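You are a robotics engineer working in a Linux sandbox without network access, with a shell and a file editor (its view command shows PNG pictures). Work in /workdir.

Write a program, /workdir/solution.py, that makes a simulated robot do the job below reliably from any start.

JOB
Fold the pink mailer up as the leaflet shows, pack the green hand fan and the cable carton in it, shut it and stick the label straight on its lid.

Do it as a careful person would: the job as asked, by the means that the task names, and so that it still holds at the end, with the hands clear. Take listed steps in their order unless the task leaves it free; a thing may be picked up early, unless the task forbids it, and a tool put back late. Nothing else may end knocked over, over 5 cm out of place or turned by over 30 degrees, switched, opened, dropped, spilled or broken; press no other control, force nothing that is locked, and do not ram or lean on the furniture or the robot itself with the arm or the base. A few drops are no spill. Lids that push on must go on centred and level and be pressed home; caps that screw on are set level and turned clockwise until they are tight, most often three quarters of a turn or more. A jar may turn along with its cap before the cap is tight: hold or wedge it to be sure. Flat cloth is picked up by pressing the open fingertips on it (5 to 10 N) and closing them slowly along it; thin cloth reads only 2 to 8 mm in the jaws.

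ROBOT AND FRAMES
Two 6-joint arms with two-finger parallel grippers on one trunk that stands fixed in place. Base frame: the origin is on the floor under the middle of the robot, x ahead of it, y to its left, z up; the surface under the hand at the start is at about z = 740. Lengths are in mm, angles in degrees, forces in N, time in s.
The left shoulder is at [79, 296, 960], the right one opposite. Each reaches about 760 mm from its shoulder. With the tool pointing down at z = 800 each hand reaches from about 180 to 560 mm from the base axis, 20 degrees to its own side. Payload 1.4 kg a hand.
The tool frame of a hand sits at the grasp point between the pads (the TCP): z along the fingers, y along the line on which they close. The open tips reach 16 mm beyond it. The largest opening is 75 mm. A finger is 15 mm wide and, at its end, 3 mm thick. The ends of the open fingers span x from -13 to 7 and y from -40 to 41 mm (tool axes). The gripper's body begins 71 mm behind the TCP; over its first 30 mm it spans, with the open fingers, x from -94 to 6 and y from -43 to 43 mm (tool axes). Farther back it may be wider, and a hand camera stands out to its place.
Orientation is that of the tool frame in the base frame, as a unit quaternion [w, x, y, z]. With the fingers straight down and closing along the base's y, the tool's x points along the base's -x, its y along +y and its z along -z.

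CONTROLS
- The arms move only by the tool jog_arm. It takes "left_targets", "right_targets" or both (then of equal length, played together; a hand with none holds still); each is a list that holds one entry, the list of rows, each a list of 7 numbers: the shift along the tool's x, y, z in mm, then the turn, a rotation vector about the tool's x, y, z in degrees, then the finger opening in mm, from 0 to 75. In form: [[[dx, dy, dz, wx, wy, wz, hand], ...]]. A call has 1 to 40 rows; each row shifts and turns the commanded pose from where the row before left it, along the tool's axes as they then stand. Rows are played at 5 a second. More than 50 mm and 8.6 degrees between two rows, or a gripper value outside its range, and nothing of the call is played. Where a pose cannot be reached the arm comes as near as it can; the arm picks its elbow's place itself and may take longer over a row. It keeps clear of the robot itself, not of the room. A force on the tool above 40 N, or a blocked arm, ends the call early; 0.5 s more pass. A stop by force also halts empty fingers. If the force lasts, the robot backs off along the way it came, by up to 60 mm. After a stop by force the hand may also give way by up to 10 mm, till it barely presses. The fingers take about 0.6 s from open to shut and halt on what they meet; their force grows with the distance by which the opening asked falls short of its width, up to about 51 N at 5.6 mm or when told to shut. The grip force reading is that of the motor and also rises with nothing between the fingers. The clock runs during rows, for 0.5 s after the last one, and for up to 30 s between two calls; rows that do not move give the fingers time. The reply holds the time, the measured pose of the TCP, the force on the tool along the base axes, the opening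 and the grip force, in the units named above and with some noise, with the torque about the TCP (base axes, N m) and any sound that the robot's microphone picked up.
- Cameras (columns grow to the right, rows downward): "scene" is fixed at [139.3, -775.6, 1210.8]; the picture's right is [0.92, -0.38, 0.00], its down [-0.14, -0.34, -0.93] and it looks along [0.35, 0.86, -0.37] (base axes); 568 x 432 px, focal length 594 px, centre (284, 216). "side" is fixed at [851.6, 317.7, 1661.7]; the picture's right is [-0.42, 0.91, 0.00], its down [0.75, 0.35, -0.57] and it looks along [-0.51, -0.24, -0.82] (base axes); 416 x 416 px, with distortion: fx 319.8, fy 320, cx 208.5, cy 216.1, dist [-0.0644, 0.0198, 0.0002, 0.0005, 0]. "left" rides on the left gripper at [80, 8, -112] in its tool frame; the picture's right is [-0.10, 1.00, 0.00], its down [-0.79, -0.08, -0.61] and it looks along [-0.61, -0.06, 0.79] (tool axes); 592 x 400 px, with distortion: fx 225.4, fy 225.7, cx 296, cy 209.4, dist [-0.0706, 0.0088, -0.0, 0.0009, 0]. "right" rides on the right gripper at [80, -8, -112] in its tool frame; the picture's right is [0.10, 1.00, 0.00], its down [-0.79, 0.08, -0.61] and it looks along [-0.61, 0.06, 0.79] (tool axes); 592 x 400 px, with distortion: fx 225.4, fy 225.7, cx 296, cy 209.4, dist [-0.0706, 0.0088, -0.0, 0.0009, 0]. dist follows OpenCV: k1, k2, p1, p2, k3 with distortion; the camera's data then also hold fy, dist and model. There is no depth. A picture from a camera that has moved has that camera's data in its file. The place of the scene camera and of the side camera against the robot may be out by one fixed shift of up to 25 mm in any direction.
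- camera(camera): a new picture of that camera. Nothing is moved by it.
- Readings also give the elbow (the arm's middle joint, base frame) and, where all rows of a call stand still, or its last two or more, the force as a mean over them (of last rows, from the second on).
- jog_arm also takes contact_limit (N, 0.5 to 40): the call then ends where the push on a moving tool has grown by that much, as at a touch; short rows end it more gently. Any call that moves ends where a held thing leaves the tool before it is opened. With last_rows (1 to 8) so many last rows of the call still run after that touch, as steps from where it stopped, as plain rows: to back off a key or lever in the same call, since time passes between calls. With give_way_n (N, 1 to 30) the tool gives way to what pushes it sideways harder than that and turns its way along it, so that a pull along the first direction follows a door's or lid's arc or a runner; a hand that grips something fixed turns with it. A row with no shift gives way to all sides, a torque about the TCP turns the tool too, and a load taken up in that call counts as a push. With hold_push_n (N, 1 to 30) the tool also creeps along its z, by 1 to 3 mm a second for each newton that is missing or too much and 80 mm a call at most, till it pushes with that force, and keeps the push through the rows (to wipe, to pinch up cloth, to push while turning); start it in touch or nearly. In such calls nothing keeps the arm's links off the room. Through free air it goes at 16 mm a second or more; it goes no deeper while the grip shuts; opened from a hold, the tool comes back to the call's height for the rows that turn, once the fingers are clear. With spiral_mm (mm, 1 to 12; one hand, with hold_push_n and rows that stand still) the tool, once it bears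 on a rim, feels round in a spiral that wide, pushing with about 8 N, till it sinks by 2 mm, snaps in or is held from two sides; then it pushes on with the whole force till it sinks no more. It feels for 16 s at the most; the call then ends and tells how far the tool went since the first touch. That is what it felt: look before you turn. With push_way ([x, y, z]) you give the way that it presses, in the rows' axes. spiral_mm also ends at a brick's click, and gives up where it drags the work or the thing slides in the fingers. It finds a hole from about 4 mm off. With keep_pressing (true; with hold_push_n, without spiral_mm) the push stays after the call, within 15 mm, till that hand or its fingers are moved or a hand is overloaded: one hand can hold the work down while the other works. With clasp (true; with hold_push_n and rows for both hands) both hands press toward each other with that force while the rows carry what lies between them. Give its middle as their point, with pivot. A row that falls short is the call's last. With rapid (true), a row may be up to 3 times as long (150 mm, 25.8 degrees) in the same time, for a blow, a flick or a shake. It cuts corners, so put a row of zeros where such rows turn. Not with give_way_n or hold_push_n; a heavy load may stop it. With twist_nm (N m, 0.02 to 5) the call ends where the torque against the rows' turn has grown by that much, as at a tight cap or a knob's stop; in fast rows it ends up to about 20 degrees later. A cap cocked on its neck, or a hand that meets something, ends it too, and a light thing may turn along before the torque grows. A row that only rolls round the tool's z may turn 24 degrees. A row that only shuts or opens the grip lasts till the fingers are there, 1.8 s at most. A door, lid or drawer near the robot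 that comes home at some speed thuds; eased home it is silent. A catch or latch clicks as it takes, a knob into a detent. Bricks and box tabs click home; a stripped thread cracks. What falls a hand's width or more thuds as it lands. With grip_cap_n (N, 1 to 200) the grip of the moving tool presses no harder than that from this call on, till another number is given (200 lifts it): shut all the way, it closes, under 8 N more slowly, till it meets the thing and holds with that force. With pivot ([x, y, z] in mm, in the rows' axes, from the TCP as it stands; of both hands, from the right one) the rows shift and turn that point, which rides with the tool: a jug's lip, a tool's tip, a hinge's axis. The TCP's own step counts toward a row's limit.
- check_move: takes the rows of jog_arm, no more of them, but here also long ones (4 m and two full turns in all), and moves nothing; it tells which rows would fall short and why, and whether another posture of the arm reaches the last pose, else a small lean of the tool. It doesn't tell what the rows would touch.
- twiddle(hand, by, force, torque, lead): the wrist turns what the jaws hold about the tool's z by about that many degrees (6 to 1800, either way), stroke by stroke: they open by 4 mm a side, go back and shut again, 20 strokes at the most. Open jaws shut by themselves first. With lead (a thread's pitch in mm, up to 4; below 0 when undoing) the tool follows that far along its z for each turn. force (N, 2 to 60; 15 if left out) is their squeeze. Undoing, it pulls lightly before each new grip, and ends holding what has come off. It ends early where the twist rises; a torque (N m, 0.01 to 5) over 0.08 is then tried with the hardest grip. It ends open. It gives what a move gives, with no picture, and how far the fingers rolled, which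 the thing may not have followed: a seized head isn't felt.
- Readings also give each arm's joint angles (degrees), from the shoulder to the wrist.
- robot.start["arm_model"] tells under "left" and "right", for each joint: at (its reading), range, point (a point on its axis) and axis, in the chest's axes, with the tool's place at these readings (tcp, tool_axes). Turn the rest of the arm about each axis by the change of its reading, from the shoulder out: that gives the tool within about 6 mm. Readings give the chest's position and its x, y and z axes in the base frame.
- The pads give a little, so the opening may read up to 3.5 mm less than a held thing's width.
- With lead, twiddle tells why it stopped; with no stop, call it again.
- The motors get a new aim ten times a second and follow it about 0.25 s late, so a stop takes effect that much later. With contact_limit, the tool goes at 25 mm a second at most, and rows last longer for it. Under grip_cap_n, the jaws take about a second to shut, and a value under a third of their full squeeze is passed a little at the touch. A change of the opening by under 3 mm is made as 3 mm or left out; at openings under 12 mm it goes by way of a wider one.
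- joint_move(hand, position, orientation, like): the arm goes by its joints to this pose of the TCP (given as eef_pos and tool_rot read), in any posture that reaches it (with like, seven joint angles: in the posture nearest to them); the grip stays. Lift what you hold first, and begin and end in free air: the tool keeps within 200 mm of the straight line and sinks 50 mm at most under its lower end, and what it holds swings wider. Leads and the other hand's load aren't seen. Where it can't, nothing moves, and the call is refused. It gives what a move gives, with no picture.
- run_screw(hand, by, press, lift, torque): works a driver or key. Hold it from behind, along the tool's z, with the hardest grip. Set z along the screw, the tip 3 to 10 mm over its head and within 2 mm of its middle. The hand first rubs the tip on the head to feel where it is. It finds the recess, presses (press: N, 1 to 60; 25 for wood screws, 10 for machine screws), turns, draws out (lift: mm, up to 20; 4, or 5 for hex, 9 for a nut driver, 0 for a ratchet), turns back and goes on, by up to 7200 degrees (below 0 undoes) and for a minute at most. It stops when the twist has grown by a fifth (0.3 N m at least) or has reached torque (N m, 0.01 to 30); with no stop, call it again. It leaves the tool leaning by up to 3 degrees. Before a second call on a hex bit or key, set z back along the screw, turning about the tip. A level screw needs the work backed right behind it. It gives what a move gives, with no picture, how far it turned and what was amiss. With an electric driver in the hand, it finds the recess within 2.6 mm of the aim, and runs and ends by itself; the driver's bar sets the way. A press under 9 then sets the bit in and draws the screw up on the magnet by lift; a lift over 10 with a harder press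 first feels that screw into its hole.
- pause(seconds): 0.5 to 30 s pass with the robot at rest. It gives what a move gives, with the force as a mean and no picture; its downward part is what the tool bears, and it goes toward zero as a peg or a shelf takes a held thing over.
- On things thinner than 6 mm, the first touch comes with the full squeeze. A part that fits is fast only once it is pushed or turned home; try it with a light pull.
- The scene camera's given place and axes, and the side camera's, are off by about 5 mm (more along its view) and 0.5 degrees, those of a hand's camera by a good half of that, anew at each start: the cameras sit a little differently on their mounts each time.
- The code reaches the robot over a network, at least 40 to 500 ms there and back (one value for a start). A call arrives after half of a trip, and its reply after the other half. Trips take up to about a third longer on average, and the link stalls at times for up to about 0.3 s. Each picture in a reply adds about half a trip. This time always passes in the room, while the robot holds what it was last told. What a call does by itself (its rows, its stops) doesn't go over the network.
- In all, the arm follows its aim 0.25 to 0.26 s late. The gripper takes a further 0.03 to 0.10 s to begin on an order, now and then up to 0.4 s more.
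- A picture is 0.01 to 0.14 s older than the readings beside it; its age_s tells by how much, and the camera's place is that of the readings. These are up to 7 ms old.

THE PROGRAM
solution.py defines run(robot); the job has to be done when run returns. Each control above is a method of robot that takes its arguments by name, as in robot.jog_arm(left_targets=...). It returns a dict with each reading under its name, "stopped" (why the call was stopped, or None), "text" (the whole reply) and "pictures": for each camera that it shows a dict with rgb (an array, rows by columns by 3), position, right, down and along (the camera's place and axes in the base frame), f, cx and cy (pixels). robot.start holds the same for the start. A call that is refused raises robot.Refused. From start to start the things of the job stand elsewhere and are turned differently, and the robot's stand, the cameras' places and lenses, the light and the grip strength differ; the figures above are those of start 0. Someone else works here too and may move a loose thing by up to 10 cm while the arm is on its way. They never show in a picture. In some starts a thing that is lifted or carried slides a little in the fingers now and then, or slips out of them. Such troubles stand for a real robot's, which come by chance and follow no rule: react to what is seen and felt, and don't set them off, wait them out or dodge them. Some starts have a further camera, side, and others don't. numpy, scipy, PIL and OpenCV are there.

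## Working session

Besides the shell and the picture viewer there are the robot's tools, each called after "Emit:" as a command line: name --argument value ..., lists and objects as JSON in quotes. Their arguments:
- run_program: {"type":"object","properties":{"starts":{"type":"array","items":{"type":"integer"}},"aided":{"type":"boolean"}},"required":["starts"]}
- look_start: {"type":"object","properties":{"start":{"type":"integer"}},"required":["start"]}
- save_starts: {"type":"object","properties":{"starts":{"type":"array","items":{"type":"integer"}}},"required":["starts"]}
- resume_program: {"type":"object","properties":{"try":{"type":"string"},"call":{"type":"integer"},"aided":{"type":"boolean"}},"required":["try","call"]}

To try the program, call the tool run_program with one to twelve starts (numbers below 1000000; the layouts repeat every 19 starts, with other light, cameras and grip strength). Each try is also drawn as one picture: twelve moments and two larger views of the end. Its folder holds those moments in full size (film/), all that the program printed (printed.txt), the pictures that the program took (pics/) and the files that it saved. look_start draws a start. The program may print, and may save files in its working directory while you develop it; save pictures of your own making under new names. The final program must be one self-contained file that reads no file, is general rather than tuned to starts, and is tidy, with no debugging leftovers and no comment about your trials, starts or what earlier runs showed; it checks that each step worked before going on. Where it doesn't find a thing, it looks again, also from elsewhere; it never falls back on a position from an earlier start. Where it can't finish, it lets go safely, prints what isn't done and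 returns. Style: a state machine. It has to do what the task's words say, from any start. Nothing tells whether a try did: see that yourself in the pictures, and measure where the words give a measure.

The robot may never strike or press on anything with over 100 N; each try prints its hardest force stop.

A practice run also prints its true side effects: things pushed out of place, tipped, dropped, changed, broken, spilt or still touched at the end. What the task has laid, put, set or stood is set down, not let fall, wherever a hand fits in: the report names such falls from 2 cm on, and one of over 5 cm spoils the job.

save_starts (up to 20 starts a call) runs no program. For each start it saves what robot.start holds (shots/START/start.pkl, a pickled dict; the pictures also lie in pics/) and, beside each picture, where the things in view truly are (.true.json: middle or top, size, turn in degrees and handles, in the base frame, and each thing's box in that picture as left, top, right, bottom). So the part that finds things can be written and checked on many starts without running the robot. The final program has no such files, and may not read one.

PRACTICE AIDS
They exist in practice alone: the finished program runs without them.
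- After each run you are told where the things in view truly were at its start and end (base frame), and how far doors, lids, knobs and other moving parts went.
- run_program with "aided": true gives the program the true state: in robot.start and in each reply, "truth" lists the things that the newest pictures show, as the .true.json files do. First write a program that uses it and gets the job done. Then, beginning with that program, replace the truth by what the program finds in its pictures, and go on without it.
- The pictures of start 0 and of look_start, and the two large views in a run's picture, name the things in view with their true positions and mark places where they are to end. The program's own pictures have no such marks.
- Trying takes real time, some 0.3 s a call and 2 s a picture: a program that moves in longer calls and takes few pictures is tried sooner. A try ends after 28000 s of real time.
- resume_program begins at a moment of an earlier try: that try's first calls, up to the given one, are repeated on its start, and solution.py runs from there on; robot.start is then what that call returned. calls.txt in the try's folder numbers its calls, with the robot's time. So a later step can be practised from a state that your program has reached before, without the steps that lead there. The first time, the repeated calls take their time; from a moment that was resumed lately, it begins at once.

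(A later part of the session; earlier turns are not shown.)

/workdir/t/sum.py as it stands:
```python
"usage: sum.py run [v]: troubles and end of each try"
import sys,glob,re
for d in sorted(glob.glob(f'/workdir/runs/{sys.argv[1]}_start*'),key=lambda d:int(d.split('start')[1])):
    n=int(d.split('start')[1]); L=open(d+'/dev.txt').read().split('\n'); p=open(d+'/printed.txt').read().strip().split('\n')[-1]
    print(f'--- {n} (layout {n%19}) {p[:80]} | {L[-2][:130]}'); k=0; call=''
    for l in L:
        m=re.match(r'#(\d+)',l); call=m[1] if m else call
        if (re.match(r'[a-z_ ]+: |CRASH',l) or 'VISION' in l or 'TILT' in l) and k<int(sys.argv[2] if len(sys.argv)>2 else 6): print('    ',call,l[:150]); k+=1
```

```bash
cd /workdir; cat p/f_ways.py p/d_plan.py
```

```text
# ---------------------------------------------------------------- ways of the left hand in the mailer's frame

FINGER_CORNERS = np.array([(x, y, z) for z in np.arange(16, -20, -3.)
                           for x in (7, np.interp(z, [-20, 16], [-38, -8]))
                           for y in (0, np.interp(z, [-20, 16], [7.3, 3]))])


def along(x, table):
    """Interpolate the other columns of a table by its first."""
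    table = np.array(table, float)
    return [np.interp(x, table[:, 0], column) for column in table.T[1:]]


def against(panel, angles, spot, R, grip=0., finger=-1, force=0., within=False):
    """A finger that touches the outer face of a panel, or the inner, its tip near a spot of the flat outline."""
    T = panel_poses(EYE, angles)[panel]
    if within:
        T = T @ shift(z=CARD) @ np.diag([1., 1, -1, 1])
    point, inward = apply(T, [*spot, 0]), T[:3, 2]
    fingers = [finger] if grip else [1, -1]
    corners = np.vstack([(FINGER_CORNERS + [0, grip / 2, 0]) * [1, s, 1] for s in fingers])
    flat = apply(inv(T) @ way(point, R, grip, pad(grip, finger)).pose, corners)
    touching = inside(PANELS[panel].outline, flat[:, :2]) | (corners[:, 2] == TIP[2])
    return way(point - inward * flat[touching, 2].max(), R, grip, pad(grip, finger), inward * force)


def pinching(panel, angles, spot, tail, grip=0.):
    """Fingers about a panel, with the tool's tail toward an azimuth in the panel's plane."""
    z, y = -np.array([cosd(tail), sind(tail), 0]), np.array([0, 0, -1.])
    return Way(panel_poses(EYE, angles)[panel] @ pose(np.c_[np.cross(y, z), y, z], (*spot, CARD / 2)), grip)


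class Edge(NamedTuple):
    """A panel's cut edge, by which a pad can lift it about a hinge."""
    panel: str
    hinge: str
    spot: tuple
    push: float
    top: float
    enough: float
    slant: float

    def way(self, rise, push=0., away=0., depth=0.):
        """The pad at the edge, so far along its arc, pushing toward the hinge and bearing the fold."""
        fold = PANELS[self.hinge]
        arm = [*self.spot, -1] - fold.hinge
        R = rot('x', np.degrees(rise / arm[1]))
        lift = np.interp(rise, [0, 2.7, 14], [-3, 0, 1.6 * (push > 0)])
        return way(fold.hinge + R @ arm + [0, away, 0], rot('y', -self.slant) @ lean(90, 12, 180), 50,
                   pad(50, 1) - [0, 0, depth], R @ [0, -push, lift])


WING_EDGE = Edge('wing', 'left wing', (208, 168), 11, 63, 15, 5)
FLAP_EDGE = Edge('inner', 'left top', (0, 267), 8, 80, 12, 0)
HOLD_LID = way((195, 85, CARD), lean(165, 15, 180), force=(0, -4, -20))
HOLD_FRONT = way((-85, 40, CARD), lean(180, 4, 90), force=(.5, 0, -14))
HOLD_BASE = way((-15, 30, CARD), lean(150, 12, 110), force=(0, 0, -20))
HOLD_FLAP = way((0, 177, CARD), lean(100, 28, 175), force=(0, 0, -20))


EDGE_SPOTS = {'inner': [(0, 267), (30, 270), (-30, 270)], 'front ear': [(-92, 167)], 'back ear': [(92, 167)]}


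def at_edge(spot, camera, push=0.):
    """Shut fingertips on the table that press sideways against the mailer's left edge, or the foot of its wall."""
    R = lean(90, 3 if spot[1] > 150 else 30, camera)
    corners = np.array([(x, y, TIP[2]) for x in (-8, 7) for y in (-3, 3)])
    return way((*spot, -1), R, 0, corners[(corners @ R[1]).argmin()], (0, -push, 0))


def under_lid(angle, out=0.):
    """Shut fingers under the lid's left corner; they slide toward the back wall as it goes over."""
    R = lean(*along(angle, [(15, 102, 62, 180), (40, 104, 62, 180), (70, 92, 58, 180), (100, 88, 48, 180),
                            (135, 70, 18, 110)]))
    spot = along(angle, [(20, 247, 86), (45, 236, 86), (60, 236, 86), (115, 195, 65), (135, 150, 50)])
    return against('lid', {**FLAT, 'back': angle}, spot, R).moved(shift(y=out))


def on_back_wall(angle, force):
    w = against('back', {**FLAT, 'back': angle}, (126, 45), lean(60, 12, 105))
    return w._replace(force=rot('y', 18) @ [0, 0, -force])


def wing_pinch(front=0., back=0., grip=0., swivel=0.):
    """The wing swivels in a light grip while the lid swings up, with the front wall flat on the table."""
    tail = np.interp(.7 * front + back, [0, 40, 60, 80], [97 + swivel, 95 + swivel / 3, 85, 70])
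    tipped = inv(panel_poses(EYE, {**FLAT, 'front': front})['front'])
    return pinching('left wing', {**FLAT, 'back': back, 'left wing': 45}, (205, 153), tail, grip).moved(tipped)


def under_wing(Y, z, swivel=0.):
    return way((205, Y, z), wing_pinch(swivel=swivel).pose[:3, :3], 40, pad(40, 1))


def on_front_wall(angle, force=0., Y=-50.):
    """The outer pad reaches a little past the front wall's top edge."""
    tilt, grip = along(angle, [(30, 10, 50), (100, 18, 30)])
    slope = max(angle, 90 - tilt)
    edge = apply(panel_poses(EYE, {**FLAT, 'front': angle})['front'], (-136.5, Y, 0))
    push = np.clip(angle + 10, 55, 160)
    return way(edge + [11 * cosd(slope), 0, -11 * sind(slope)], lean(180, tilt, 90), grip, pad(grip, -1),
               (force * sind(push), 0, force * cosd(push)))


EAR_LEANS = {'front': [(-20, 108, 34, 226), (60, 120, 42, 230), (120, 115, 44, 228), (165, 100, 46, 212)],
             'back': [(0, 60, 28, 186), (30, 85, 41, 195), (60, 115, 48, 210), (90, 145, 48, 212),
                      (120, 178, 44, 210), (165, 185, 44, 205)]}


def on_ear(wall, wall_angle, angle):
    """Shut fingertips low on the ear, where they hardly bear on its wall."""
    ear = f'left {wall} ear'
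    return against(ear, {**FLAT, wall: wall_angle, ear: angle}, (79 if wall == 'back' else -79, 157),
                   lean(*along(angle, EAR_LEANS[wall])))


def on_wing(angle):
    return against('left wing', {**FLAT, 'back': 89, 'left wing': angle}, (205, 156), lean(150, 40, 210), within=True)


def astride(inner, z, outer, tilt=0, back=31, down=0.):
    """Fingers at the left side, leaning back from the lid: Y and height of the inner pad's end, Y of the outer one's."""
    grip = float(np.clip((outer - inner) / cosd(tilt), 0, 75))
    return way((-8, inner, z), rot('y', -back) @ lean(90, tilt, 180), grip, pad(grip, -1), (0, 0, -down))


HOLD_SIDE = way((-25, 158, CARD), lean(105, 30, 185), force=(0, 0, -18))
HOLD_WALL = way((-2, 110, 34), rot('y', -32) @ lean(90, 0, 180), 40, force=(0, 0, -11))
ASIDE = way((0, 200, 120), lean(90, 20, 180))
AWAY = way((40, 250, 140), lean(90, 20, 135))
OVER_BOX = way((-10, -30, 165), lean(135, 10, 90))
OVER_LID = way((30, -30, 165), lean(110, 12, 80))
AT_FOOT = astride(105, 18, 115).moved(shift(x=10))
ON_TOP = way(apply(AT_FOOT.pose, PALM) - [0, 0, 5], AT_FOOT.pose[:3, :3], 13, PALM, (0, 0, -26))
OFF_WALL = [astride(95, 16, 125).moved(shift(x=8))] * 2 + [astride(95, 98, 125)]


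FLAP_UP = [astride(Y, z, 0, *tilts) for Y, z, *tilts in (
    (286, 5, 45, 10), (262, 5, 45, 10), (250, 18, 46, 10), (242, 45, 48, 12), (212, 88, 48, 20), (175, 115, 42),
    (133, 127, 28), (100, 124, 18), (76, 114, 16))]
FLAP_OVER = [astride(76, 114, Y, 16) for Y in (95, 115, 135, 148)] + [
    astride(Y, z, outer, tilt, down=2) for Y, z, outer, tilt in ((60, 104, 133, 14), (51, 90, 124, 10), (48, 77, 121, 5))]
FLAP_IN = [astride(Y, z, outer, down=down) for Y, z, outer, down in (
    (49, 62, 120, 2.5), (55, 48, 119, 2.5), (65, 36, 119, 2.5), (78, 30, 118, 2), (88, 19, 118, 1))]

HOLD_RIM = way((-10, 107.5, 79), lean(95, 38, 185), force=(0, -2.5, -19))
HOLD_CORNER = way((-60, 72, 46), lean(90, 16, 90), 34, force=(3, 0, -16))
WING_LEANS = [(-12, 85, 35, 240), (20, 90, 42, 240), (55, 100, 45, 240), (90, 115, 45, 240), (120, 130, 45, 240),
              (150, 145, 45, 240), (176, 155, 47, 235)]


def behind_wing(angle, force=0.):
    angles = {**FLAT, 'back': 88, 'lid': -4 * (angle > 100), 'left wing': angle}
    return against('left wing', angles, (205, 155), lean(*along(angle, WING_LEANS)), force=force)


def tuck_pinch(tuck, grip=0.):
    return pinching('tuck', {**FLAT, 'back': 88, 'tuck': tuck}, (308, 20), 25, grip)


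def at_corner(lid, tuck, reach, back, slack=0.):
    """Jaws astride the tuck's fold: the near fingertip on the tuck, so far from the fold, the far one on the lid."""
    poses = panel_poses(EYE, {**FLAT, 'back': 90, 'lid': lid, 'tuck': tuck})
    R = rot('y', -back) @ lean(90, 10, 90)
    near = apply(poses['tuck'], (256.5 + reach, 10, -1))
    face = (apply(poses['lid'], np.linspace((258, 10, 0), (160, 10, 0), 99)) - near) @ R
    grip = min(75, face[face[:, 2] <= 0, 1].max(initial=0) + slack) if slack < 75 else 75
    on_tuck = np.interp(tuck, [38, 78], [0, 200 if slack else 150]) / reach
    on_lid = (200 - on_tuck * (reach + 120 * cosd(tuck))) / 85 * (not slack)
    return way(near, R, grip, pad(grip, -1), on_tuck * poses['tuck'][:3, 2] + on_lid * poses['lid'][:3, 2])


def on_lid(lid, back, force):
    """The far fingertip alone."""
    return against('lid', {**FLAT, 'back': 90, 'lid': lid}, (224, 10), rot('y', -back) @ lean(90, 10, 90), 75, 1, force)


TUCK_OVER = [at_corner(*key, 99) for key in ((-2, 30, 58, 18), (0, 42, 58, 18), (5, 56, 58, 18), (7, 72, 56, 18), (7, 88, 53, 16),
                                             (6, 103, 49, 12), (6, 116, 45, 10))]
LID_DOWN = [at_corner(*key) for key in ((10, 114, 44, 10), (20, 113, 43, 12), (30, 113, 42, 15), (39, 114, 41, 19), (47, 115, 41, 23),
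                                        (54, 115, 40, 26), (60, 115, 39, 27), (65, 114, 38, 28))]
LID_HOME = [on_lid(*key) for key in ((66, 24, 3), (72, 24, 3), (82, 24, 4), (90, 24, 5), (91, 24, 10))]

OUTER_WAYS = [FLAP_EDGE.way(0, 0, 10), *FLAP_UP[:4], on_ear('back', 86, -27).moved(shift(0, 25, 15)),
              *(on_ear('back', 86, angle) for angle in (-27, 0, 30))]
RIGHT_SIDE_WAYS = [*OUTER_WAYS, under_lid(66, 105)]
LOW_WAYS = [*OUTER_WAYS, WING_EDGE.way(0, 0, 10), under_wing(186, 3), under_lid(18, 105),
            on_ear('front', 86, -19).moved(shift(0, 25, 10)), on_ear('front', 86, 30), at_edge((0, 280), 180)]

# Ways in the room from which the left hand's camera sees the table, and the mailer closely.
LOOKOUTS = [way((400, 310, 930), lean(180, 22, 180), 75), way((500, 200, 900), lean(170, 40, 170), 75),
            way((330, 400, 920), lean(200, 10, 240), 75), way((300, 200, 930), lean(90, 15, 130), 75)]
CLOSE_LOOKS = [way((340, 150, 865), lean(90, 40, 180), 75), way((370, 175, 850), lean(0, 5, 100), 75),
               way((310, 125, 850), lean(90, 10, 140), 75)]

# ---------------------------------------------------------------- clearance and free paths

class Block(NamedTuple):
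    """A box-shaped obstacle: the pose of its middle and half its size."""
    pose: np.ndarray
    half: np.ndarray


def block(T, low, high):
    low, high = np.array(low, float), np.array(high, float)
    return Block(T @ shift(*(low + high) / 2), (high - low) / 2)


FURNITURE = [block(EYE, (-500, -1500, 0), (1500, 1500, TABLE)),
             block(EYE, (-200, -450, 790), (150, 450, 850)),
             block(EYE, (20, 260, 850), (100, 340, 990)),
             block(EYE, (20, -340, 850), (100, -260, 990)),
             block(EYE, (-100, -35, 850), (0, 35, 1800))]

# Balls (x, y, z, radius) that fill one finger, the tool, and the links by their joint's number.
FINGER_BALLS = np.array([(3, 1, 12, 4), (-5, 1, 11, 4), (2, 1, 3, 5), (-11, 1, 3, 5), (1, 1, -8, 6),
                         (-20, 1, -8, 6), (0, 3, -20, 8), (-15, 3, -20, 8), (-31, 3, -21, 8),
                         (-2, 6, -35, 10), (-25, 6, -35, 10), (-47, 6, -36, 10), (-6, 11, -52, 14),
                         (-31, 11, -52, 14), (-56, 11, -53, 14), (-81, 11, -58, 14)], float)
TOOL_BALLS = np.array([(x, y, -70, 15) for x in (-82, -57, -31, -6) for y in (-33, -11, 11, 33)]
                      + [(-44, 0, z, 31) for z in (-105, -130, -155, -180)]
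                      + [(x, 0, -121, 8) for x in (0, 15, 30, 45, 60)]
                      + [(87, y, -121, 18) for y in (-9, 9)], float)
LINK_BALLS = {2: np.array([(-60, 0, z, 38) for z in (40, 85, 130, 175, 215)], float),
              3: np.array([(-50, 0, 74, 34), (-80, 0, 74, 34), (0, -14, 0, 36), (0, 14, 0, 36),
                           (-42, 0, 42, 27)], float)}
NO_LOAD = np.zeros((0, 4))


def arm_balls(hand, Q, grip, load=NO_LOAD):
    """Centres (posture, ball, 3) and radii of the balls that fill an arm and what it holds."""
    joints = chain(hand, np.atleast_2d(Q))
    finger = FINGER_BALLS + [0, grip / 2, 0, 0]
    tool = np.vstack([finger, finger * [1, -1, 1, 1], TOOL_BALLS, load]) + [*WRIST_TO_TCP, 0]
    parts = {5: tool, **LINK_BALLS}
    centres = [joints[j][0][:, None] + balls[:, :3] @ joints[j][2].transpose(0, 2, 1)
               for j, balls in parts.items()]
    return np.concatenate(centres, 1), np.concatenate([balls[:, 3] for balls in parts.values()])


def mailer_blocks(base, angles):
    blocks = []
    for name, T in panel_poses(base, angles).items():
        outline = PANELS[name].outline
        parts = [outline[[0, 2, -1]], outline[3:7]] if name.endswith('wing') else [outline]
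        blocks += [block(T, (*part.min(0), 0), (*part.max(0), CARD)) for part in parts]
    return blocks


def clearances(centres, radii, blocks, other=None):
    """Distance (posture, obstacle) from the balls to each block and, last, to the other arm's balls."""
    gaps = []
    for b in blocks:
        d = np.abs((centres - b.pose[:3, 3]) @ b.pose[:3, :3]) - b.half
        gaps.append((norm(np.maximum(d, 0)) + np.minimum(d.max(-1), 0) - radii).min(-1))
    if other is not None:
        theirs = other[0][0]
        square = (centres ** 2).sum(-1)[..., None] + (theirs ** 2).sum(-1) - 2 * centres @ theirs.T
        gaps.append((np.sqrt(np.abs(square)) - radii[:, None] - other[1]).min((1, 2)))
    return np.stack(gaps, -1)


def find_path(hand, start, goal, gaps, margin=18.):
    """Postures that lead from start to goal; gaps(postures) gives their clearances."""
    def marks(Q):
        p, _, R = chain(hand, np.atleast_2d(Q))[-1]
        return np.hstack([p + R @ (WRIST_TO_TCP + v) for v in (TIP, (87, 0, -121), (-44, 0, -190))]) / 3 ** .5

    ends = np.array([start, goal])
    end_marks, end_gaps = marks(ends), gaps(ends)

    def free(Q):
        away = norm(marks(Q)[:, None] - end_marks)
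        needed = np.minimum(margin, (end_gaps - 2 + .2 * away[..., None]).min(1))
        return (gaps(Q) > needed).all(1)

    def passable(a, b):
        steps = int(max(norm(marks(a) - marks(b))[0] / 9, np.abs(a - b).max() / 3)) + 2
        return free(np.linspace(a, b, steps)).all()

    if passable(start, goal):
        return [start, goal]
    random = np.random.default_rng(0)
    nodes = []
    for end in ends:
        T = fk(hand, end)
        nodes += [ik(hand, shift(z=up) @ T @ shift(z=-back)) for up in (0, 40, 90, 160) for back in (0, 40, 90)][1:]
        nodes += [ik(hand, shift(-x, y * SIDE[hand], up) @ T) for x in (15, 60, 120) for y in (0, 70, 150, 240) for up in (15, 80)]
    for spread in (30, 60, 100):
        for _ in range(110):
            T = fk(hand, start + np.clip(random.uniform(-.3, 1.3), 0, 1) * (goal - start))
            step = random.normal((-.2, .4 * SIDE[hand], .8), .8) * spread
            nodes.append(ik(hand, shift(*step) @ T @ pose(from_rotvec(random.normal(0, spread / 8, 3)))))
    nodes = np.array(nodes)
    nodes = nodes[joint_margin(nodes) > 3]
    nodes = np.vstack([ends, nodes[free(nodes)]])
    M = marks(nodes)
    cost = 30 + norm(M[:, None] - M)
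    cost += cost ** 2 / 600
    known = set()
    for _ in range(1500):
        before = dijkstra(cost, indices=1, return_predecessors=True)[1]
        if before[0] < 0:
            break
        route = [0]
        while route[-1] != 1:
            route.append(before[route[-1]])
        for i, j in zip(route, route[1:]):
            if (i, j) not in known and not passable(nodes[i], nodes[j]):
                cost[i, j] = cost[j, i] = np.inf
                cost[[i, j]] += 25
                break
            known.add((i, j))
        else:
            path = [0]
            while path[-1] != 1:
                later = route[route.index(path[-1]) + 1:]
                path.append(next(j for j in later[::-1] if j == later[0] or passable(nodes[path[-1]], nodes[j])))
            return list(nodes[path])
    raise Trouble(f'no free way for the {hand} arm')
```

```bash
cd /workdir; sed -n 275,295p p/j_job.py; python3 t/sum.py 097 20 2>&1 | cut -c1-200 | awk '/^--- (57|58|60|68|65|66|74)/{p=1} /^--- (61|62|70|71|73)/{p=0} p' | head -90; cat t/tr.py; head -c 1500 runs/097_start57/calls.txt
```

```text
        self.approach('left', under_lid(rest - 11, 105))
        self.expected = {'back': 86, 'lid': 0, 'left back ear': -15, 'right back ear': -15}
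        self.do('left', [under_lid(a) for a in np.linspace(rest - 11, 135, 11)] + [on_back_wall(135, 3)], 15)
        self.do('left', [on_back_wall(148, 16)])
        self.robot.pause(seconds=6)
        self.do('left', [on_back_wall(135, 3), *map(under_lid, np.linspace(135, 68, 7)), under_lid(68, 105)], 15)
        self.check('left')
        self.require('back', 77)
        return 'crease_front_wall'

    def crease_front_wall(self):
        self.bring(self.stations['far'])
        self.hold('right', HOLD_FLAP)
        rest = self.angle('front')
        start = on_front_wall(rest).moved(shift(x=-10))
        self.approach('left', start.moved(shift(z=20)))
        self.expected = {'front': 86, 'left front ear': -7, 'right front ear': -7}
        self.do('left', [start] + [on_front_wall(a, np.interp(a, [30, 60], [4.5, 3])) for a in np.linspace(rest, 135, 14)])
        self.do('left', [on_front_wall(150, 15)])
        self.robot.pause(seconds=6)
        self.do('left', [*map(on_front_wall, (140, 120, 100, 80, 66)), on_front_wall(66).moved(shift(z=35))])
--- 57 (layout 0) fold_right_ears fold_right_ears t=346 7 troubles | fan[-150.  342.   21.] yaw0 tilt4 carton[128. 333.   9.] yaw-170 tilt0 label[ 127. -380.   75.] yaw-107 tilt0
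     161 fold_right_ears: the right back ear fold stands at -15 degrees
     177 fold_right_ears: the right arm cannot make that move
     190 while recovering: the right arm cannot make that move
     190 fold_right_ears: the right arm cannot make that move
     199 while recovering: the right arm cannot make that move
     199 fold_right_ears: the right arm cannot make that move
     208 while recovering: the right arm cannot make that move
--- 58 (layout 1) roll_left_side roll_left_side t=615 10 troubles | fan[139. 233.  21.] yaw-32 tilt4 carton[-138.  213.    9.] yaw87 tilt0 label[  28. -590.   75.] yaw-104 tilt0
     42 lift_wing: the move was stopped: out of reach
     64 lift_wing: the move was stopped: stopped in row 9 (left hand): the force on the tool passed its limit at 40 N (the readings are from after the stop); 
     93 raise_front_wall: the move was stopped: stopped in row 8 (left hand): the force on the tool passed its limit at 40 N (the readings are from after the 
     221   VISION Rtop 15 is 6
     221   VISION Rinn 4 is 13
     274 roll_left_side: the move was stopped: out of reach
     285 while recovering: the move was stopped: out of reach
     286 roll_left_side: the move was stopped: stopped in row 14 (left hand): the force on the tool passed its limit at 40 N (the readings are from after the s
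     291 #291 trouble Lfe=78/90 Lbe=87/90? Lout=0/90 Ltop=16/85 Linn=-1/95 box[284. 278.   0.] err[  85.  -162.2    0.8] TILT31
     303 #303 check Lout=51/90 Ltop=40/86 Linn=64/95? box[352. 214.   0.] err[ 193.  -242.2  -12.7] TILT37
     303   VISION Lfe 78 is 90
     303   VISION Lout 51 is 90
     303   VISION Ltop 40 is 86
     303 #303 recovered Lfe=78/90 Lbe=87/90? Lout=51/90 Ltop=40/86 Linn=64/95? box[352. 214.   0.] err[ 193.  -242.2  -12.7] TILT37
     303 #303 == roll_left_side t=581 Lfe=78/90 Lbe=87/90? Lout=51/90 Ltop=40/86 Linn=64/95? box[352. 214.   0.] err[ 193.  -242.2  -12.7] TILT37
     303 roll_left_side: the right hand has missed the wall
     314 #314 trouble Lfe=78/90 Lbe=87/90? Lout=51/90 Ltop=40/86 Linn=64/95? box[352. 213.   0.] err[ 193.  -241.2  -12.7] TILT37
     314 while recovering: the left arm cannot reach that far
     316 #316 == roll_left_side t=605 Lfe=78/90 Lbe=87/90? Lout=51/90 Ltop=40/86 Linn=64/95? box[344. 227.   0.] err[ 201.  -255.2  -12.7] TILT38
     316 roll_left_side: the mailer has moved
--- 60 (layout 3) roll_left_side roll_left_side t=541 9 troubles | fan[105. 271.  21.] yaw-100 tilt4 carton[-64. 225.   9.] yaw50 tilt0 label[ 390. -556.   75.] yaw-33 tilt0
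     163 fold_right_ears: the right back ear fold stands at 1 degrees
     268 roll_left_side: the move was stopped: out of reach
     282 while recovering: the move was stopped: out of reach
     283 roll_left_side: the move was stopped: out of reach
     288 #288 trouble Lfe=78/90 Lbe=80/90? Lout=-0/90 Ltop=15/91 Linn=5/90 box[359. 108.   1.] err[  8.8 -21.6  -1.8] TILT4
     288 while recovering: the move was stopped: out of reach
     289 #289 == roll_left_side t=522 Lfe=78/90 Lbe=80/90? Lout=-0/90 Ltop=15/90 Linn=5/90 box[357. 108.   2.] err[ 10.8 -21.6  -2.8] TILT3
     289 roll_left_side: the mailer has moved
     300 #300 trouble Lfe=78/90 Lbe=80/90? Lout=-0/90 Ltop=15/89 Linn=5/91 box[363. 285. -10.] err[ 82.8  55.4 -74.8] TILT44
     300 while recovering: the left arm cannot reach that far
     302 #302 == roll_left_side t=536 Lfe=78/90 Lbe=80/90? Lout=-0/90 Ltop=15/88 Linn=5/91 box[362. 301.  -8.] err[ 83.8  39.4 -76.8] TILT31
     302 roll_left_side: the right arm cannot reach that far
     306 #306 trouble Lfe=78/90 Lbe=80/90? Lout=-0/90 Ltop=15/88 Linn=5/91 box[362. 301.  -8.] err[ 83.8  39.4 -76.8] TILT31
     306 while recovering: the left arm cannot reach that far
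--- 65 (layout 8) bend_tuck bend_tuck t=723 4 troubles | fan[-4.  9. 24.] yaw177 tilt4 carton[-1. 54. 41.] yaw-180 tilt4 label[ 228. -290.   75.] yaw-114 tilt0
     305 bend_tuck: the left arm cannot make that move
     322 bend_tuck: the left arm cannot make that move
     339 bend_tuck: the left arm cannot make that move
     356 bend_tuck: the left arm cannot make that move
--- 66 (layout 9) fold_left_ears fold_left_ears t=517 4 troubles | fan[-101.  399.   21.] yaw-28 tilt4 carton[123. 348.   9.] yaw92 tilt0 label[ 141. -439.   75.] yaw-61 tilt0
     216 fold_left_ears: the left arm cannot make that move
     228 fold_left_ears: the left arm cannot make that move
     243 fold_left_ears: the left arm cannot make that move
     258 fold_left_ears: the left arm cannot make that move
--- 68 (layout 11) roll_left_side roll_left_side t=631 6 troubles | fan[151. 351.  21.] yaw-93 tilt4 carton[310. 278.   9.] yaw55 tilt0 label[ 132. -559.   75.] yaw-70 tilt0
     113   VISION lid -9 is 0
     160 fold_right_ears: the right back ear fold stands at 1 degrees
     259 roll_left_side: the move was stopped: out of reach
     270 while recovering: the move was stopped: out of reach
     271 roll_left_side: the move was stopped: stopped in row 10 (left hand): the force on the tool passed its limit at 40 N (the readings are from after the s
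     276 #276 trouble Lfe=74/90 Lbe=78/90? Lout=1/90 Ltop=14/87 Linn=1/93 box[346. 159.   6.] err[  25.6 -151.2   -7.7] TILT7
     290 #290 check Lout=64/90 Ltop=26/87 Linn=64/92 box[317. 182.   6.] err[ 38.6 -20.2   5.1] TILT29
     290   VISION Lfe 74 is 90
     290   VISION Lbe 78 is 90
     290   VISION Lout 64 is 90
     290   VISION Ltop 26 is 87
     290   VISION Linn 64 is 92
     290 #290 recovered Lfe=74/90 Lbe=78/90 Lout=64/90 Ltop=26/87 Linn=64/92 box[317. 182.   6.] err[ 38.6 -20.2   5.1] TILT29
     290 #290 == roll_left_side t=559 Lfe=74/90 Lbe=78/90 Lout=64/90 Ltop=26/87 Linn=64/92 box[317. 182.   6.] err[ 38.6 -20.2   5.1] TILT29
     290 roll_left_side: the right hand has missed the wall
     301 #301 trouble Lfe=74/90? Lbe=78/90? Lout=64/90 Ltop=26/87 Linn=64/92 box[324. 207.  -2.] err[ 31.6 -45.2  13.1] TILT24
     309 roll_left_side: the move was stopped: out of reach
     329 #329 recovered Lfe=71/90 Lbe=79/90? Lout=93/90 Ltop=36/87 Linn=54/92 box[308. 102.   3.] err[25.5  4.6 -3.3] TILT34
     329 #329 end Lfe=71/90 Lbe=79/90? Lout=93/90 Ltop=36/87 Linn=54/92 box[308. 102.   3.] err[25.5  4.6 -3.3] TILT34
--- 74 (layout 17) free_label free_label t=1030 8 troubles | fan?[-2. 14. 24.] yaw179 tilt4 carton?[ 4. 59. 40.] yaw-179 tilt4 label[ 3.  2. 80.] yaw-92 tilt2
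     233 fold_left_ears: the left arm cannot reach that far
     245 fold_left_ears: the left arm cannot reach that far
     260 fold_left_ears: the left arm cannot reach that far
     349 fold_wings: the right wing fold stands at 52 degrees
     438 free_label: the move was stopped: out of reach
     451 free_label: the move was stopped: out of reach
     463 free_label: the move was stopped: out of reach
     475 free_label: the move was stopped: out of reach
"usage: tr.py run:start first last hinges [hand]: per-call true angles, tip in the box frame as read and as aimed"
from v import *
def trace(name,a,b,hs,hand=None,cams=False):
    L=logs(name.replace(':','_start')); t=Tracker(start_of(name,L))
    for l in L:
        if a<=l['n']<=b and (l['call']!='camera' or cams):
            t.x=l['x']; r=l['r'] if l['call']!='camera' else l['arms']; s=f"{l['n']} {l['stack'][-3] if l['call']=='jog_arm' and len(l['stack'])>2 else l['call']:8.8} "+' '.join(f"{k}={l['ang'][LONG[k]]:.0f}{'' if LONG[k] in l['seen'] else '?'}" for k in hs)
            for h in [hand] if hand else [h for h in HANDS if h+'_targets' in l['kw']]:
                W=inv(t.box())@t.true_pose(h,read_pose(r,h)); Aim=inv(t.box())@t.true_pose(h,l['aim'][h]); f=np.array(r[h+'_ft_force'])
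                s+=f" | {h[0]} tip{apply(W,TIP).round().astype(int)} aim{apply(Aim,TIP).round().astype(int)} w{r[h+'_width']:.1f} F{f.round().astype(int)}"
            tb=l['tbox']; print(s+(f" box{tb[0]:.0f},{tb[1]:.0f},{tb[3]:.0f}"+(f' tilt{tb[4]}' if tb[4]>1 else '') if tb else '')+(' CLICK' if 'click' in l['r'].get('text','') else ''))
if __name__=='__main__': trace(sys.argv[1],int(sys.argv[2]),int(sys.argv[3]),sys.argv[4].split(','),*sys.argv[5:])
1 0.1 s camera
2 0.4 s camera
3 2.4 s jog_arm
4 2.5 s camera
5 5.3 s jog_arm
6 5.4 s camera
7 7.8 s jog_arm
8 8.0 s camera
9 10.4 s jog_arm
10 10.5 s camera
11 14.6 s jog_arm
12 14.8 s camera
13 18.7 s jog_arm
14 18.9 s camera
15 21.2 s jog_arm
16 21.4 s camera
17 23.8 s jog_arm
18 23.9 s camera
19 26.5 s jog_arm
20 26.7 s camera
21 29.2 s jog_arm
22 29.4 s camera
23 29.7 s camera
24 29.9 s camera
25 39.6 s jog_arm
26 39.7 s camera
27 44.5 s jog_arm
28 46.0 s jog_arm
29 53.5 s jog_arm
30 53.7 s camera
31 56.1 s jog_arm
32 59.5 s jog_arm
33 59.7 s camera
34 63.8 s jog_arm
35 64.0 s camera
36 67.6 s jog_arm
37 67.8 s camera
38 70.6 s jog_arm
39 73.3 s jog_arm
40 74.8 s jog_arm
41 76.4 s jog_arm
42 76.6 s camera
43 76.8 s camera
44 77.0 s camera
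45 77.3 s camera
46 80.8 s jog_arm
47 81.0 s camera
48 84.1 s jog_arm
49 86.7 s jog_arm
50 86.9 s camera
51 90.7 s jog_arm
52 92.4 s jog_arm
53 93.4 s jog_arm
54 96.9 s jog_arm
55 99.6 s jog_arm
56 99.9 s camera
57 100.1 s camera
58 100.3 s camera
59 102.1 s jog_arm
60 102.3 s camera
61 105.4 s jog_arm
62 106.5 s jog_arm
63 107.5 s jog_arm
64 110.7 s jog_arm
65 113.4 s jog_arm
66 113.5 s camera
67 113.8 s camera
68 114.1 s camera
69 117.3 s jog_arm
70 120.8 s jog_arm
71 120.9 s camera
72 123.0 s jog_arm
73 126.2 s jog_arm
74 126.3 s camera
75 129.4 s jog_arm
76 132.2 s jog_arm
77 139.1 s jog_arm
78 144.0 s jog_arm
79 147.4 s jog_arm
80 149.1 s jog_arm
81 149.3 s camera
82 149.5 s camera
83 149.8 s camera
84 150.0 s camera
85 152.8 s jog_
```

```bash
cd /workdir; cat p/x_dev.py; cat b.sh; cat t/prep.py; ls runs/097_start57 runs/097_start57/film
```

```text
# ================================================================ development only
import pickle, glob, os, traceback, builtins, sys, time
np.set_printoptions(suppress=True, precision=1, linewidth=200)
SHORT = {h: (h[0].upper() + {'front ear': 'fe', 'back ear': 'be'}.get(h.split(' ', 1)[1], h.split()[-1][:3]) if ' ' in h else h) for h in HINGES}
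LONG = {v: k for k, v in SHORT.items()}
DRY = False; EXP = None; RESUME = False; STOP = None; GUARD = True; PEEK = True
OUT = []
def print(*a):
    line = ' '.join(map(str, a)); OUT.append(line)
    if DRY: builtins.print(line) if DRY > 1 or ':' in line else 0
    else: open('dev.txt', 'a').write(line + '\n')


def truth_of(reply):
    out = {}
    for t in reply.get('truth', []):
        n = t['name'].replace('pink mailer ', '')
        for a, b in ((' wall top', ' top'), (' lid wing', ' wing'), (' wall', ''), (' flap', ''), ('pink mailer', 'box'), ('green hand ', ''), ('cable ', '')):
            n = n.replace(a, b)
        out[n] = t
    return out


class Spy:
    def __init__(s, robot):
        s.robot, s.start, s.Refused, s.n, s.log, s.ang, s.seen, s.tbox, s.things, s.job, s.state = robot, robot.start, robot.Refused, 0, [], dict(FLAT), {}, None, {}, None, ''
        s.note(robot.start)

    def note(s, r):
        tr = truth_of(r); s.things.update(tr); s.seen.update({k: s.n for k in tr})
        s.ang = {k: tr[k]['now'] if k in tr and 'now' in tr[k] else s.ang[k] for k in HINGES}
        if 'box' in tr: s.tbox = [*tr['box']['centre'], wrap(tr['box']['yaw'] + 90), tr['box']['tilt']]

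    def fresh(s, k): return s.seen.get(k, -9) >= s.n - 4

    def thing(s, n):
        if n not in s.things: return ''
        t = s.things[n]; B = on_table(*np.array(s.tbox)[[0, 1, 3]]); return f"{n}{'' if s.fresh(n) else '?'}{apply(inv(B), t['centre']).round()} yaw{wrap(t['yaw'] - s.tbox[3]):.0f} tilt{t['tilt']}"

    def __getattr__(s, name):
        def call(**kw):
            r = getattr(s.robot, name)(**kw); s.n += 1; s.note(r); j = s.job
            ex = [x for x in r['text'].split('\n') if x and not x.startswith(('left_', 'right_', 'time', 'chest', 'stops so', 'left joints', 'right joints'))]
            if ex and name != 'camera': print('  NOTE', s.n, ex)
            f = sys._getframe(1); stack = []
            while f and f.f_code.co_name != 'work': stack.append(f.f_code.co_name); f = f.f_back
            if not DRY: s.log.append(dict(n=s.n, call=name, kw=kw, r=r, ang=s.ang, seen={k for k in s.seen if s.seen[k] == s.n}, tbox=s.tbox, x=j.tracker.x.copy(), P=j.tracker.P.copy() if name == 'camera' else None,
                              locked=set(j.tracker.locked), aim=dict(j.arms.aim), arms={k: v for k, v in j.arms.reply.items() if k != 'pictures'}, stack=stack[::-1], things=dict(s.things),
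                              job=freeze(copy.deepcopy({k: getattr(j, k) for k in ('holding', 'things', 'carried', 'expected', 'feeder', 'pinch')}))))
            return r
        return call


class Dev(Job):
    def report(s, tag, names=None):
        spy, A = s.robot, s.tracker.angles(); names = names or [k for k in HINGES if k not in s.tracker.locked and max(abs(spy.ang[k]), abs(A[k])) > 3]
        if spy.tbox is None: return print(f'#{spy.n} {tag}', s.tracker.x[Tracker.BOX], *[f'{SHORT[k]}={A[k]:.0f}' for k in names])
        tb = np.array(spy.tbox)[[0, 1, 3]]
        print(f'#{spy.n} {tag}', *[f"{SHORT[k]}={A[k]:.0f}/{spy.ang[k]:.0f}{'' if spy.fresh(k) else '?'}" for k in names], f"box{tb.round()} err{s.tracker.x[Tracker.BOX] - tb}" + (f' TILT{spy.tbox[4]}' if spy.tbox[4] > 1 else '') + '?' * (not spy.fresh('box')))

    def agrees(s, views):
        fits = [s.tracker.update(v) for v in views]; a, d = sum(fits)
        if any(x < .7 * y for x, y in fits) or a < 40: print('  weak', s.robot.n, *[f'{v.name[:2]}{x}/{y}' for v, (x, y) in zip(views, fits)])
        return a > max(.6 * d, 20)

    def check(s, hand):
        expected = s.expected
        s.robot.log and s.robot.log[-1].update(expected=expected)
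        try: super().check(hand)
        finally:
            s.report('check', list(expected)); spy = s.robot
            for k in HINGES:
                if spy.tbox and spy.fresh(k) and k not in s.tracker.locked and abs(spy.ang[k] - s.angle(k)) > 8:
                    print(f'  VISION {SHORT[k]} {s.angle(k):.0f} is {spy.ang[k]:.0f}')
                    if GUARD: s.tracker.expect(k, spy.ang[k], 3)

    def put(s, T, height):
        name = s.carried[0]; super().put(T, height)
        if not DRY: print('  put', s.robot.thing(name), s.robot.things.get(name, {}).get('centre'))

    def in_box(s, name):
        r = super().in_box(name); print('  ', s.robot.thing(name)); return r

    def recover(s):
        print('  at', s.robot.n, s.robot.log[-1]['stack'] if s.robot.log else '', 'w', s.arms.width('left'), s.arms.width('right'))
        if PEEK and not DRY: [s.view(c) for c in (*s.fixed, *HANDS)]
        s.report('trouble'); super().recover(); s.report('recovered')


def wrapped(name):
    def state(s):
        spy = s.robot; spy.state = name
        if not DRY:
            plain = lambda o: {k: ({a: b for a, b in v.items() if a != 'pictures'} if k == 'reply' else v) for k, v in o.__dict__.items() if k not in ('robot', 'tracker', 'arms')}
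            d = dict(state=name, job=plain(s), tracker=plain(s.tracker), arms=plain(s.arms), spy={k: getattr(spy, k) for k in ('n', 'ang', 'tbox', 'things', 'seen')})
            SNAPS[spy.n] = freeze(copy.deepcopy(d)); SNAPS[spy.n]['key'] = key_of(s.arms.reply)
        s.report(f'== {name} t={s.arms.reply["time_s"]:.0f}')
        if name == STOP: return 'done'
        return getattr(Job, name)(s)
    return state
for _name in STATES: setattr(Dev, _name, wrapped(_name))
SNAPS = {}
def key_of(r): return [*np.round(r['left_eef_pos'], 1), *np.round(r['right_eef_pos'], 1)]


TUPLES = {c.__name__: c for c in (Way, Block)}
def freeze(o):
    if type(o).__name__ in TUPLES: return {'__t': type(o).__name__, 'v': freeze(list(o))}
    if isinstance(o, dict): return {k: freeze(v) for k, v in o.items()}
    return type(o)(freeze(v) for v in o) if type(o) in (list, tuple) else o
def thaw(o):
    if isinstance(o, dict): return TUPLES[o['__t']](*thaw(o['v'])) if '__t' in o else {k: thaw(v) for k, v in o.items()}
    return type(o)(thaw(v) for v in o) if type(o) in (list, tuple) else o


def run(robot):
    spy = Spy(robot); state = STATES[0]
    if RESUME:
        r = robot.start; key = np.array([*r['left_eef_pos'], *r['right_eef_pos']] if 'left_eef_pos' in r else next(iter(r['pictures'].values()))['position'])
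        cands = {f: pickle.load(open(f, 'rb')) for f in glob.glob('/workdir/tmp/snaps/*.pkl')}
        f = min(cands, key=lambda f: norm(cands[f]['key'] - key) if len(cands[f]['key']) == len(key) else 1e9); print('from', f, round(norm(cands[f]['key'] - key), 2))
        d = thaw(cands[f]); state = d['state']; spy.origin = f.split('/')[-1][:-4]
        j = Dev.__new__(Dev); j.robot = spy; j.tracker = Tracker.__new__(Tracker); j.arms = Arms.__new__(Arms); j.arms.robot, j.arms.tracker = spy, j.tracker
        j.__dict__.update(d['job']); j.tracker.__dict__.update(d['tracker']); j.arms.__dict__.update(d['arms']); spy.__dict__.update(d['spy'])
        j.holding = {h: w and next(v for k, v in globals().items() if k.startswith('HOLD_') and norm(v.point - w.point) < 12) for h, w in j.holding.items()}
    else: j = Dev(spy)
    spy.job = j
    try: state = EXP(j) if EXP else work(j, state)
    except Exception: print('CRASH:', traceback.format_exc()[-900:])
    finally:
        j.report('end'); print(*[spy.thing(n) for n in ('fan', 'carton', 'label')])
        builtins.print(state, spy.state, f't={j.arms.reply["time_s"]:.0f}', sum(':' in l and 'NOTE' not in l for l in OUT), 'troubles')
        if not DRY: pickle.dump(spy.log, open('log.pkl', 'wb')); pickle.dump(SNAPS, open('snaps.pkl', 'wb'))
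    return j


def show(j, h, tag, hs=('out', 'top', 'inn', 'fe', 'be')):
    spy, r = j.robot, j.arms.reply; W = inv(j.box) @ j.arms.where(h); c = h[0].upper(); tb = spy.tbox
    print(f'{spy.n} {tag:8}', *[f"{k}={spy.ang[LONG.get(c + k) or LONG[k]]:.0f}" + '?' * (spy.seen[LONG.get(c + k) or LONG[k]] < spy.n) for k in hs], f"tip{apply(W, TIP).round().astype(int)} w{r[h + '_width']:.1f} F{np.round(r[h + '_ft_force']).astype(int)} box{tb[0]:.0f},{tb[1]:.0f},{tb[3]:.0f}", f'tilt{tb[4]}' * (tb[4] > 1), j.arms.clicks or '')
# usage: sh b.sh 'python lines (RESUME=True; STOP="pack"; GUARD=False; def EXP(j): ...)' ; t/prep.py makes the snapshots
cd /workdir; if [ -f "$1" ]; then cp "$1" p/y_exp.py; else printf '\n%s\n' "$1" > p/y_exp.py; fi; cat p/[a-y]*_*.py > solution.py; python3 -c "exec(open('solution.py').read())"
"usage: prep.py run:start:n ...: make resume snapshots (n = any call; job state from the last state start)"
from v import *
for arg in sys.argv[1:]:
    run,st,n=arg.split(':'); n=int(n); name=f'{run}_start{st}'; L=logs(name); S=pickle.load(open(f'/workdir/runs/{name}/snaps.pkl','rb'))
    k=max(k for k in S if k<=n); d=S[k]; l=next(l for l in L if l['n']==n)
    if k<n:
        nxt=next((m for m in L if m['n']>n),l); d['tracker']['x']=nxt['x'] if l['call']=='camera' else l['x']; d['tracker']['locked']=l['locked']
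        P=[m['P'] for m in L if m['n']<=n and m['P'] is not None]
        if P: d['tracker']['P']=P[-1]
        d['arms']['aim']=l['aim']; d['arms']['reply']=l['arms'] if l['call']=='camera' else {a:b for a,b in l['r'].items() if a!='pictures'}
        for m in L:
            for h in HANDS:
                if m['n']<=n and h+'_targets' in m['kw']: d['arms']['grip'][h]=m['kw'][h+'_targets'][0][-1][-1]
        if 'job' in l: d['job'].update(l['job'])
        d['spy'].update(n=n,ang=l['ang'],tbox=l['tbox'],things=l['things'])
    r=l['r']; d['key']=np.array(next(iter(r['pictures'].values()))['position'] if l['call']=='camera' else [*r['left_eef_pos'],*r['right_eef_pos']])
    pickle.dump(d,open(f'/workdir/tmp/snaps/{run}_{st}_{n}.pkl','wb')); print(arg,d['state'],k,l['call'],d['key'])
runs/097_start57:
calls.txt
dev.txt
film
film.png
log.pkl
pics
printed.txt
snaps.pkl
solution.py

runs/097_start57/film:
00_0s.png
01_29s.png
02_54s.png
03_91s.png
04_121s.png
05_168s.png
06_197s.png
07_264s.png
08_313s.png
09_340s.png
10_344s.png
11_349s.png
```

```bash
cd /workdir; for s in 58 60 68 73 74 71 57 65 66; do echo "== $s"; grep -E "NOTE|  at " runs/097_start$s/dev.txt | grep -v "heard" | cut -c1-330 | head -5; done
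```

```text
== 58
  NOTE 52 ["left hand out of reach, approached as far as the arm can: row 1 (row 1: the arm would meet the robot's body; short by 3.0 mm and 0.0 degrees)"]
  at 52 ['state', 'lift_wing', 'bring', 'drag', 'follow', 'play'] w 0.0 0.0
  NOTE 68 ['stopped in row 9 (left hand): the force on the tool passed its limit at 40 N (the readings are from after the stop); the commanded pose is now the measured one']
  at 68 ['state', 'lift_wing', 'lift_edge', 'approach', 'goto', 'travel', 'play'] w 49.8 0.0
  NOTE 100 ['stopped in row 8 (left hand): the force on the tool passed its limit at 40 N (the readings are from after the stop); the commanded pose is now the measured one']
== 60
  at 163 ['state', 'fold_right_ears', 'fold_ears', 'check', 'check', 'views', 'view'] w 0.0 0.0
  at 278 ['state', 'roll_left_side', 'roll_side', 'do', 'follow', 'play'] w 12.5 8.9
  NOTE 283 ["left hand out of reach, approached as far as the arm can: row 4 (row 4: the arm would meet the robot's body; short by 13.0 mm and 0.0 degrees)"]
  NOTE 284 ["left hand out of reach, approached as far as the arm can: row 4 (row 4: the arm would meet the robot's body; short by 22.0 mm and 2.0 degrees)"]
  at 284 ['state', 'roll_left_side', 'roll_side', 'approach', 'goto', 'travel', 'play'] w 8.6 8.9
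== 68
  at 160 ['state', 'fold_right_ears', 'fold_ears', 'check', 'check', 'views', 'view'] w 0.0 0.0
  at 266 ['state', 'roll_left_side', 'roll_side', 'do', 'follow', 'play'] w 13.5 8.9
  NOTE 271 ["left hand out of reach, approached as far as the arm can: row 4 (row 4: the arm would meet the robot's body; short by 13.0 mm and 0.0 degrees)"]
  NOTE 272 ['stopped in row 10 (left hand): the force on the tool passed its limit at 40 N (the readings are from after the stop); the commanded pose is now the measured one']
  at 272 ['state', 'roll_left_side', 'roll_side', 'approach', 'goto', 'travel', 'play'] w 9.2 23.2
== 73
  at 280 ['state', 'fold_wings', 'check', 'check', 'views', 'view'] w 30.3 0.0
  NOTE 372 ['right hand out of reach, approached as far as the arm can: row 19 (row 19: the arm would meet the other arm; short by 5.0 mm and 0.0 degrees)']
  at 372 ['state', 'free_label', 'follow', 'play'] w 0.0 10.0
  NOTE 384 ['left hand out of reach, approached as far as the arm can: row 5 (row 5: the arm would meet the other arm; short by 6.0 mm and 1.0 degrees)']
  at 384 ['state', 'free_label', 'do', 'follow', 'play'] w 0.0 10.0
== 74
  at 233 ['state', 'fold_left_ears', 'fold_ears', 'check', 'check', 'views', 'view'] w 0.0 8.9
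  at 248 ['state', 'fold_left_ears', 'hold', 'do', 'follow', 'play'] w 0.0 8.9
  at 263 ['state', 'fold_left_ears', 'hold', 'do', 'follow', 'play'] w 0.0 8.9
  at 349 ['state', 'fold_wings', 'check', 'check', 'views', 'view'] w 30.3 0.0
  NOTE 441 ['right hand out of reach, approached as far as the arm can: row 17 (row 17: the arm would meet the other arm; short by 4.0 mm and 0.0 degrees)']
== 71
  NOTE 43 ["left hand out of reach, approached as far as the arm can: row 12 (row 12: the arm would meet the robot's body; short by 4.0 mm and 0.0 degrees)"]
  at 43 ['state', 'lift_wing', 'bring', 'drag', 'travel', 'play'] w 0.0 75.0
  at 231 ['state', 'roll_right_side', 'roll_side', 'do', 'follow', 'play'] w 0.0 29.5
  at 268 ['state', 'roll_right_side', 'roll_side', 'do', 'follow', 'play'] w 0.0 30.1
  at 305 ['state', 'roll_right_side', 'roll_side', 'do', 'follow', 'play'] w 0.0 30.3
== 57
  at 161 ['state', 'fold_right_ears', 'fold_ears', 'check', 'check', 'views', 'view'] w 0.0 0.0
  at 186 ['state', 'fold_right_ears', 'fold_ears', 'approach', 'look', 'views', 'view'] w 0.0 0.0
  at 195 ['state', 'fold_right_ears', 'fold_ears', 'approach', 'look', 'views', 'view'] w 0.0 0.0
  at 204 ['state', 'fold_right_ears', 'fold_ears', 'approach', 'look', 'views', 'view'] w 0.0 0.0
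== 65
  at 310 ['state', 'bend_tuck', 'approach', 'look', 'view'] w 40.0 0.0
  at 327 ['state', 'bend_tuck', 'approach', 'look', 'view'] w 40.0 0.0
  at 344 ['state', 'bend_tuck', 'approach', 'look', 'view'] w 40.0 0.0
  at 361 ['state', 'bend_tuck', 'approach', 'look', 'view'] w 40.0 0.0
== 66
  at 216 ['state', 'fold_left_ears', 'fold_ears', 'check', 'check', 'views', 'view'] w 0.0 8.8
  at 231 ['state', 'fold_left_ears', 'hold', 'do', 'follow', 'play'] w 0.0 8.8
  at 246 ['state', 'fold_left_ears', 'hold', 'do', 'follow', 'play'] w 0.0 9.0
  at 261 ['state', 'fold_left_ears', 'hold', 'do', 'follow', 'play'] w 0.0 8.8
```

```bash
cd /workdir/t; python3 tr.py 097:58 258 275 Lout,Ltop,Linn; python3 tr.py 097:60 255 269 Lout,Ltop,Linn;  python3 tr.py 097:68 246 260 Lout,Ltop,Linn
```

```text
260 do       Lout=-0 Ltop=1? Linn=1? | l tip[41 73 18] aim[44 66 20] w0.0 F[-2  2  1] box362,123,1
261 do       Lout=-0 Ltop=1 Linn=1 | l tip[  6 174  80] aim[  8 173  85] w0.0 F[ 1 -2 -2] box362,123,1
265 goto     Lout=-0 Ltop=1 Linn=1 | l tip[  2 253  31] aim[  0 253  32] w49.8 F[-1  0  0] box362,123,1
267 do       Lout=-0 Ltop=1 Linn=1 | l tip[  2 239   7] aim[-13 203   6] w50.5 F[0 7 7] box362,123,1
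268 do       Lout=-0 Ltop=1 Linn=1 | l tip[  1 239   8] aim[-12 203  13] w50.5 F[2 8 2] box362,123,1
269 do       Lout=1 Ltop=1 Linn=1 | l tip[  1 239  11] aim[-12 202  20] w50.5 F[2 8 0] box362,122,1
270 do       Lout=1 Ltop=34 Linn=15 | l tip[  1 213  67] aim[ -3 193  70] w50.2 F[-1  3  0] box362,121,1
271 do       Lout=0 Ltop=13 Linn=2 | l tip[  0 252  58] aim[  0 252  62] w49.8 F[ 3  1 -1] box362,121,1
275 goto     Lout=0 Ltop=13 Linn=2 | l tip[ -7 288  29] aim[ -8 286  30] w0.0 F[-1 -1  0] box362,121,1
255 do       Lout=-0 Ltop=0 Linn=0 | l tip[  6 171  82] aim[  8 173  84] w0.0 F[ 1 -1 -3] box370,87,-1
259 goto     Lout=-0 Ltop=0 Linn=0 | l tip[  0 252  33] aim[  0 253  32] w49.5 F[-1  0  0] box370,87,-1
261 do       Lout=-0 Ltop=0 Linn=0 | l tip[ -1 239   6] aim[-11 204   7] w50.2 F[0 8 2] box370,87,-1
262 do       Lout=-0 Ltop=0 Linn=0 | l tip[ -1 239   7] aim[ -9 204  13] w50.2 F[ 1  8 -1] box370,87,-1
263 do       Lout=2 Ltop=0 Linn=0 | l tip[ -1 238  12] aim[ -9 204  20] w50.2 F[ 1  8 -1] box370,86,-1
264 do       Lout=0 Ltop=30 Linn=25 | l tip[ -1 208  69] aim[ -3 193  71] w49.8 F[0 3 0] box370,85,-1
265 do       Lout=0 Ltop=10 Linn=8 | l tip[ -2 250  60] aim[  0 252  62] w49.5 F[-1  0 -1] box370,85,-1
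269 goto     Lout=0 Ltop=10 Linn=8 | l tip[ -8 284  31] aim[ -8 286  30] w0.0 F[ 0 -2  1] box370,85,-1
246 do       Lout=-0 Ltop=1 Linn=0 | l tip[  6 172  82] aim[  8 173  84] w0.0 F[ 0 -1 -1] box363,12,-2
250 goto     Lout=-0 Ltop=1 Linn=0 | l tip[  0 253  33] aim[  0 253  32] w50.0 F[0 0 0] box363,12,-2
252 do       Lout=-0 Ltop=0 Linn=0 | l tip[  0 239   7] aim[ -3 207   7] w50.5 F[ 2 10  4] box363,12,-2
253 do       Lout=0 Ltop=0 Linn=0 | l tip[ -1 239   8] aim[ -2 207  15] w50.5 F[-1  8  0] box363,12,-2
254 do       Lout=1 Ltop=0 Linn=0 | l tip[ -1 238  11] aim[ -2 206  21] w50.5 F[ 3  8 -2] box363,12,-2
255 do       Lout=-0 Ltop=34 Linn=17 | l tip[  0 211  68] aim[  0 194  71] w50.2 F[-2  4  2] box363,11,-2
256 do       Lout=0 Ltop=13 Linn=4 | l tip[ -2 252  60] aim[  0 252  62] w50.0 F[ 2 -1 -1] box363,11,-2
260 goto     Lout=0 Ltop=13 Linn=4 | l tip[ -8 287  32] aim[ -8 286  30] w0.0 F[ 1 -1  1] box363,11,-2
```

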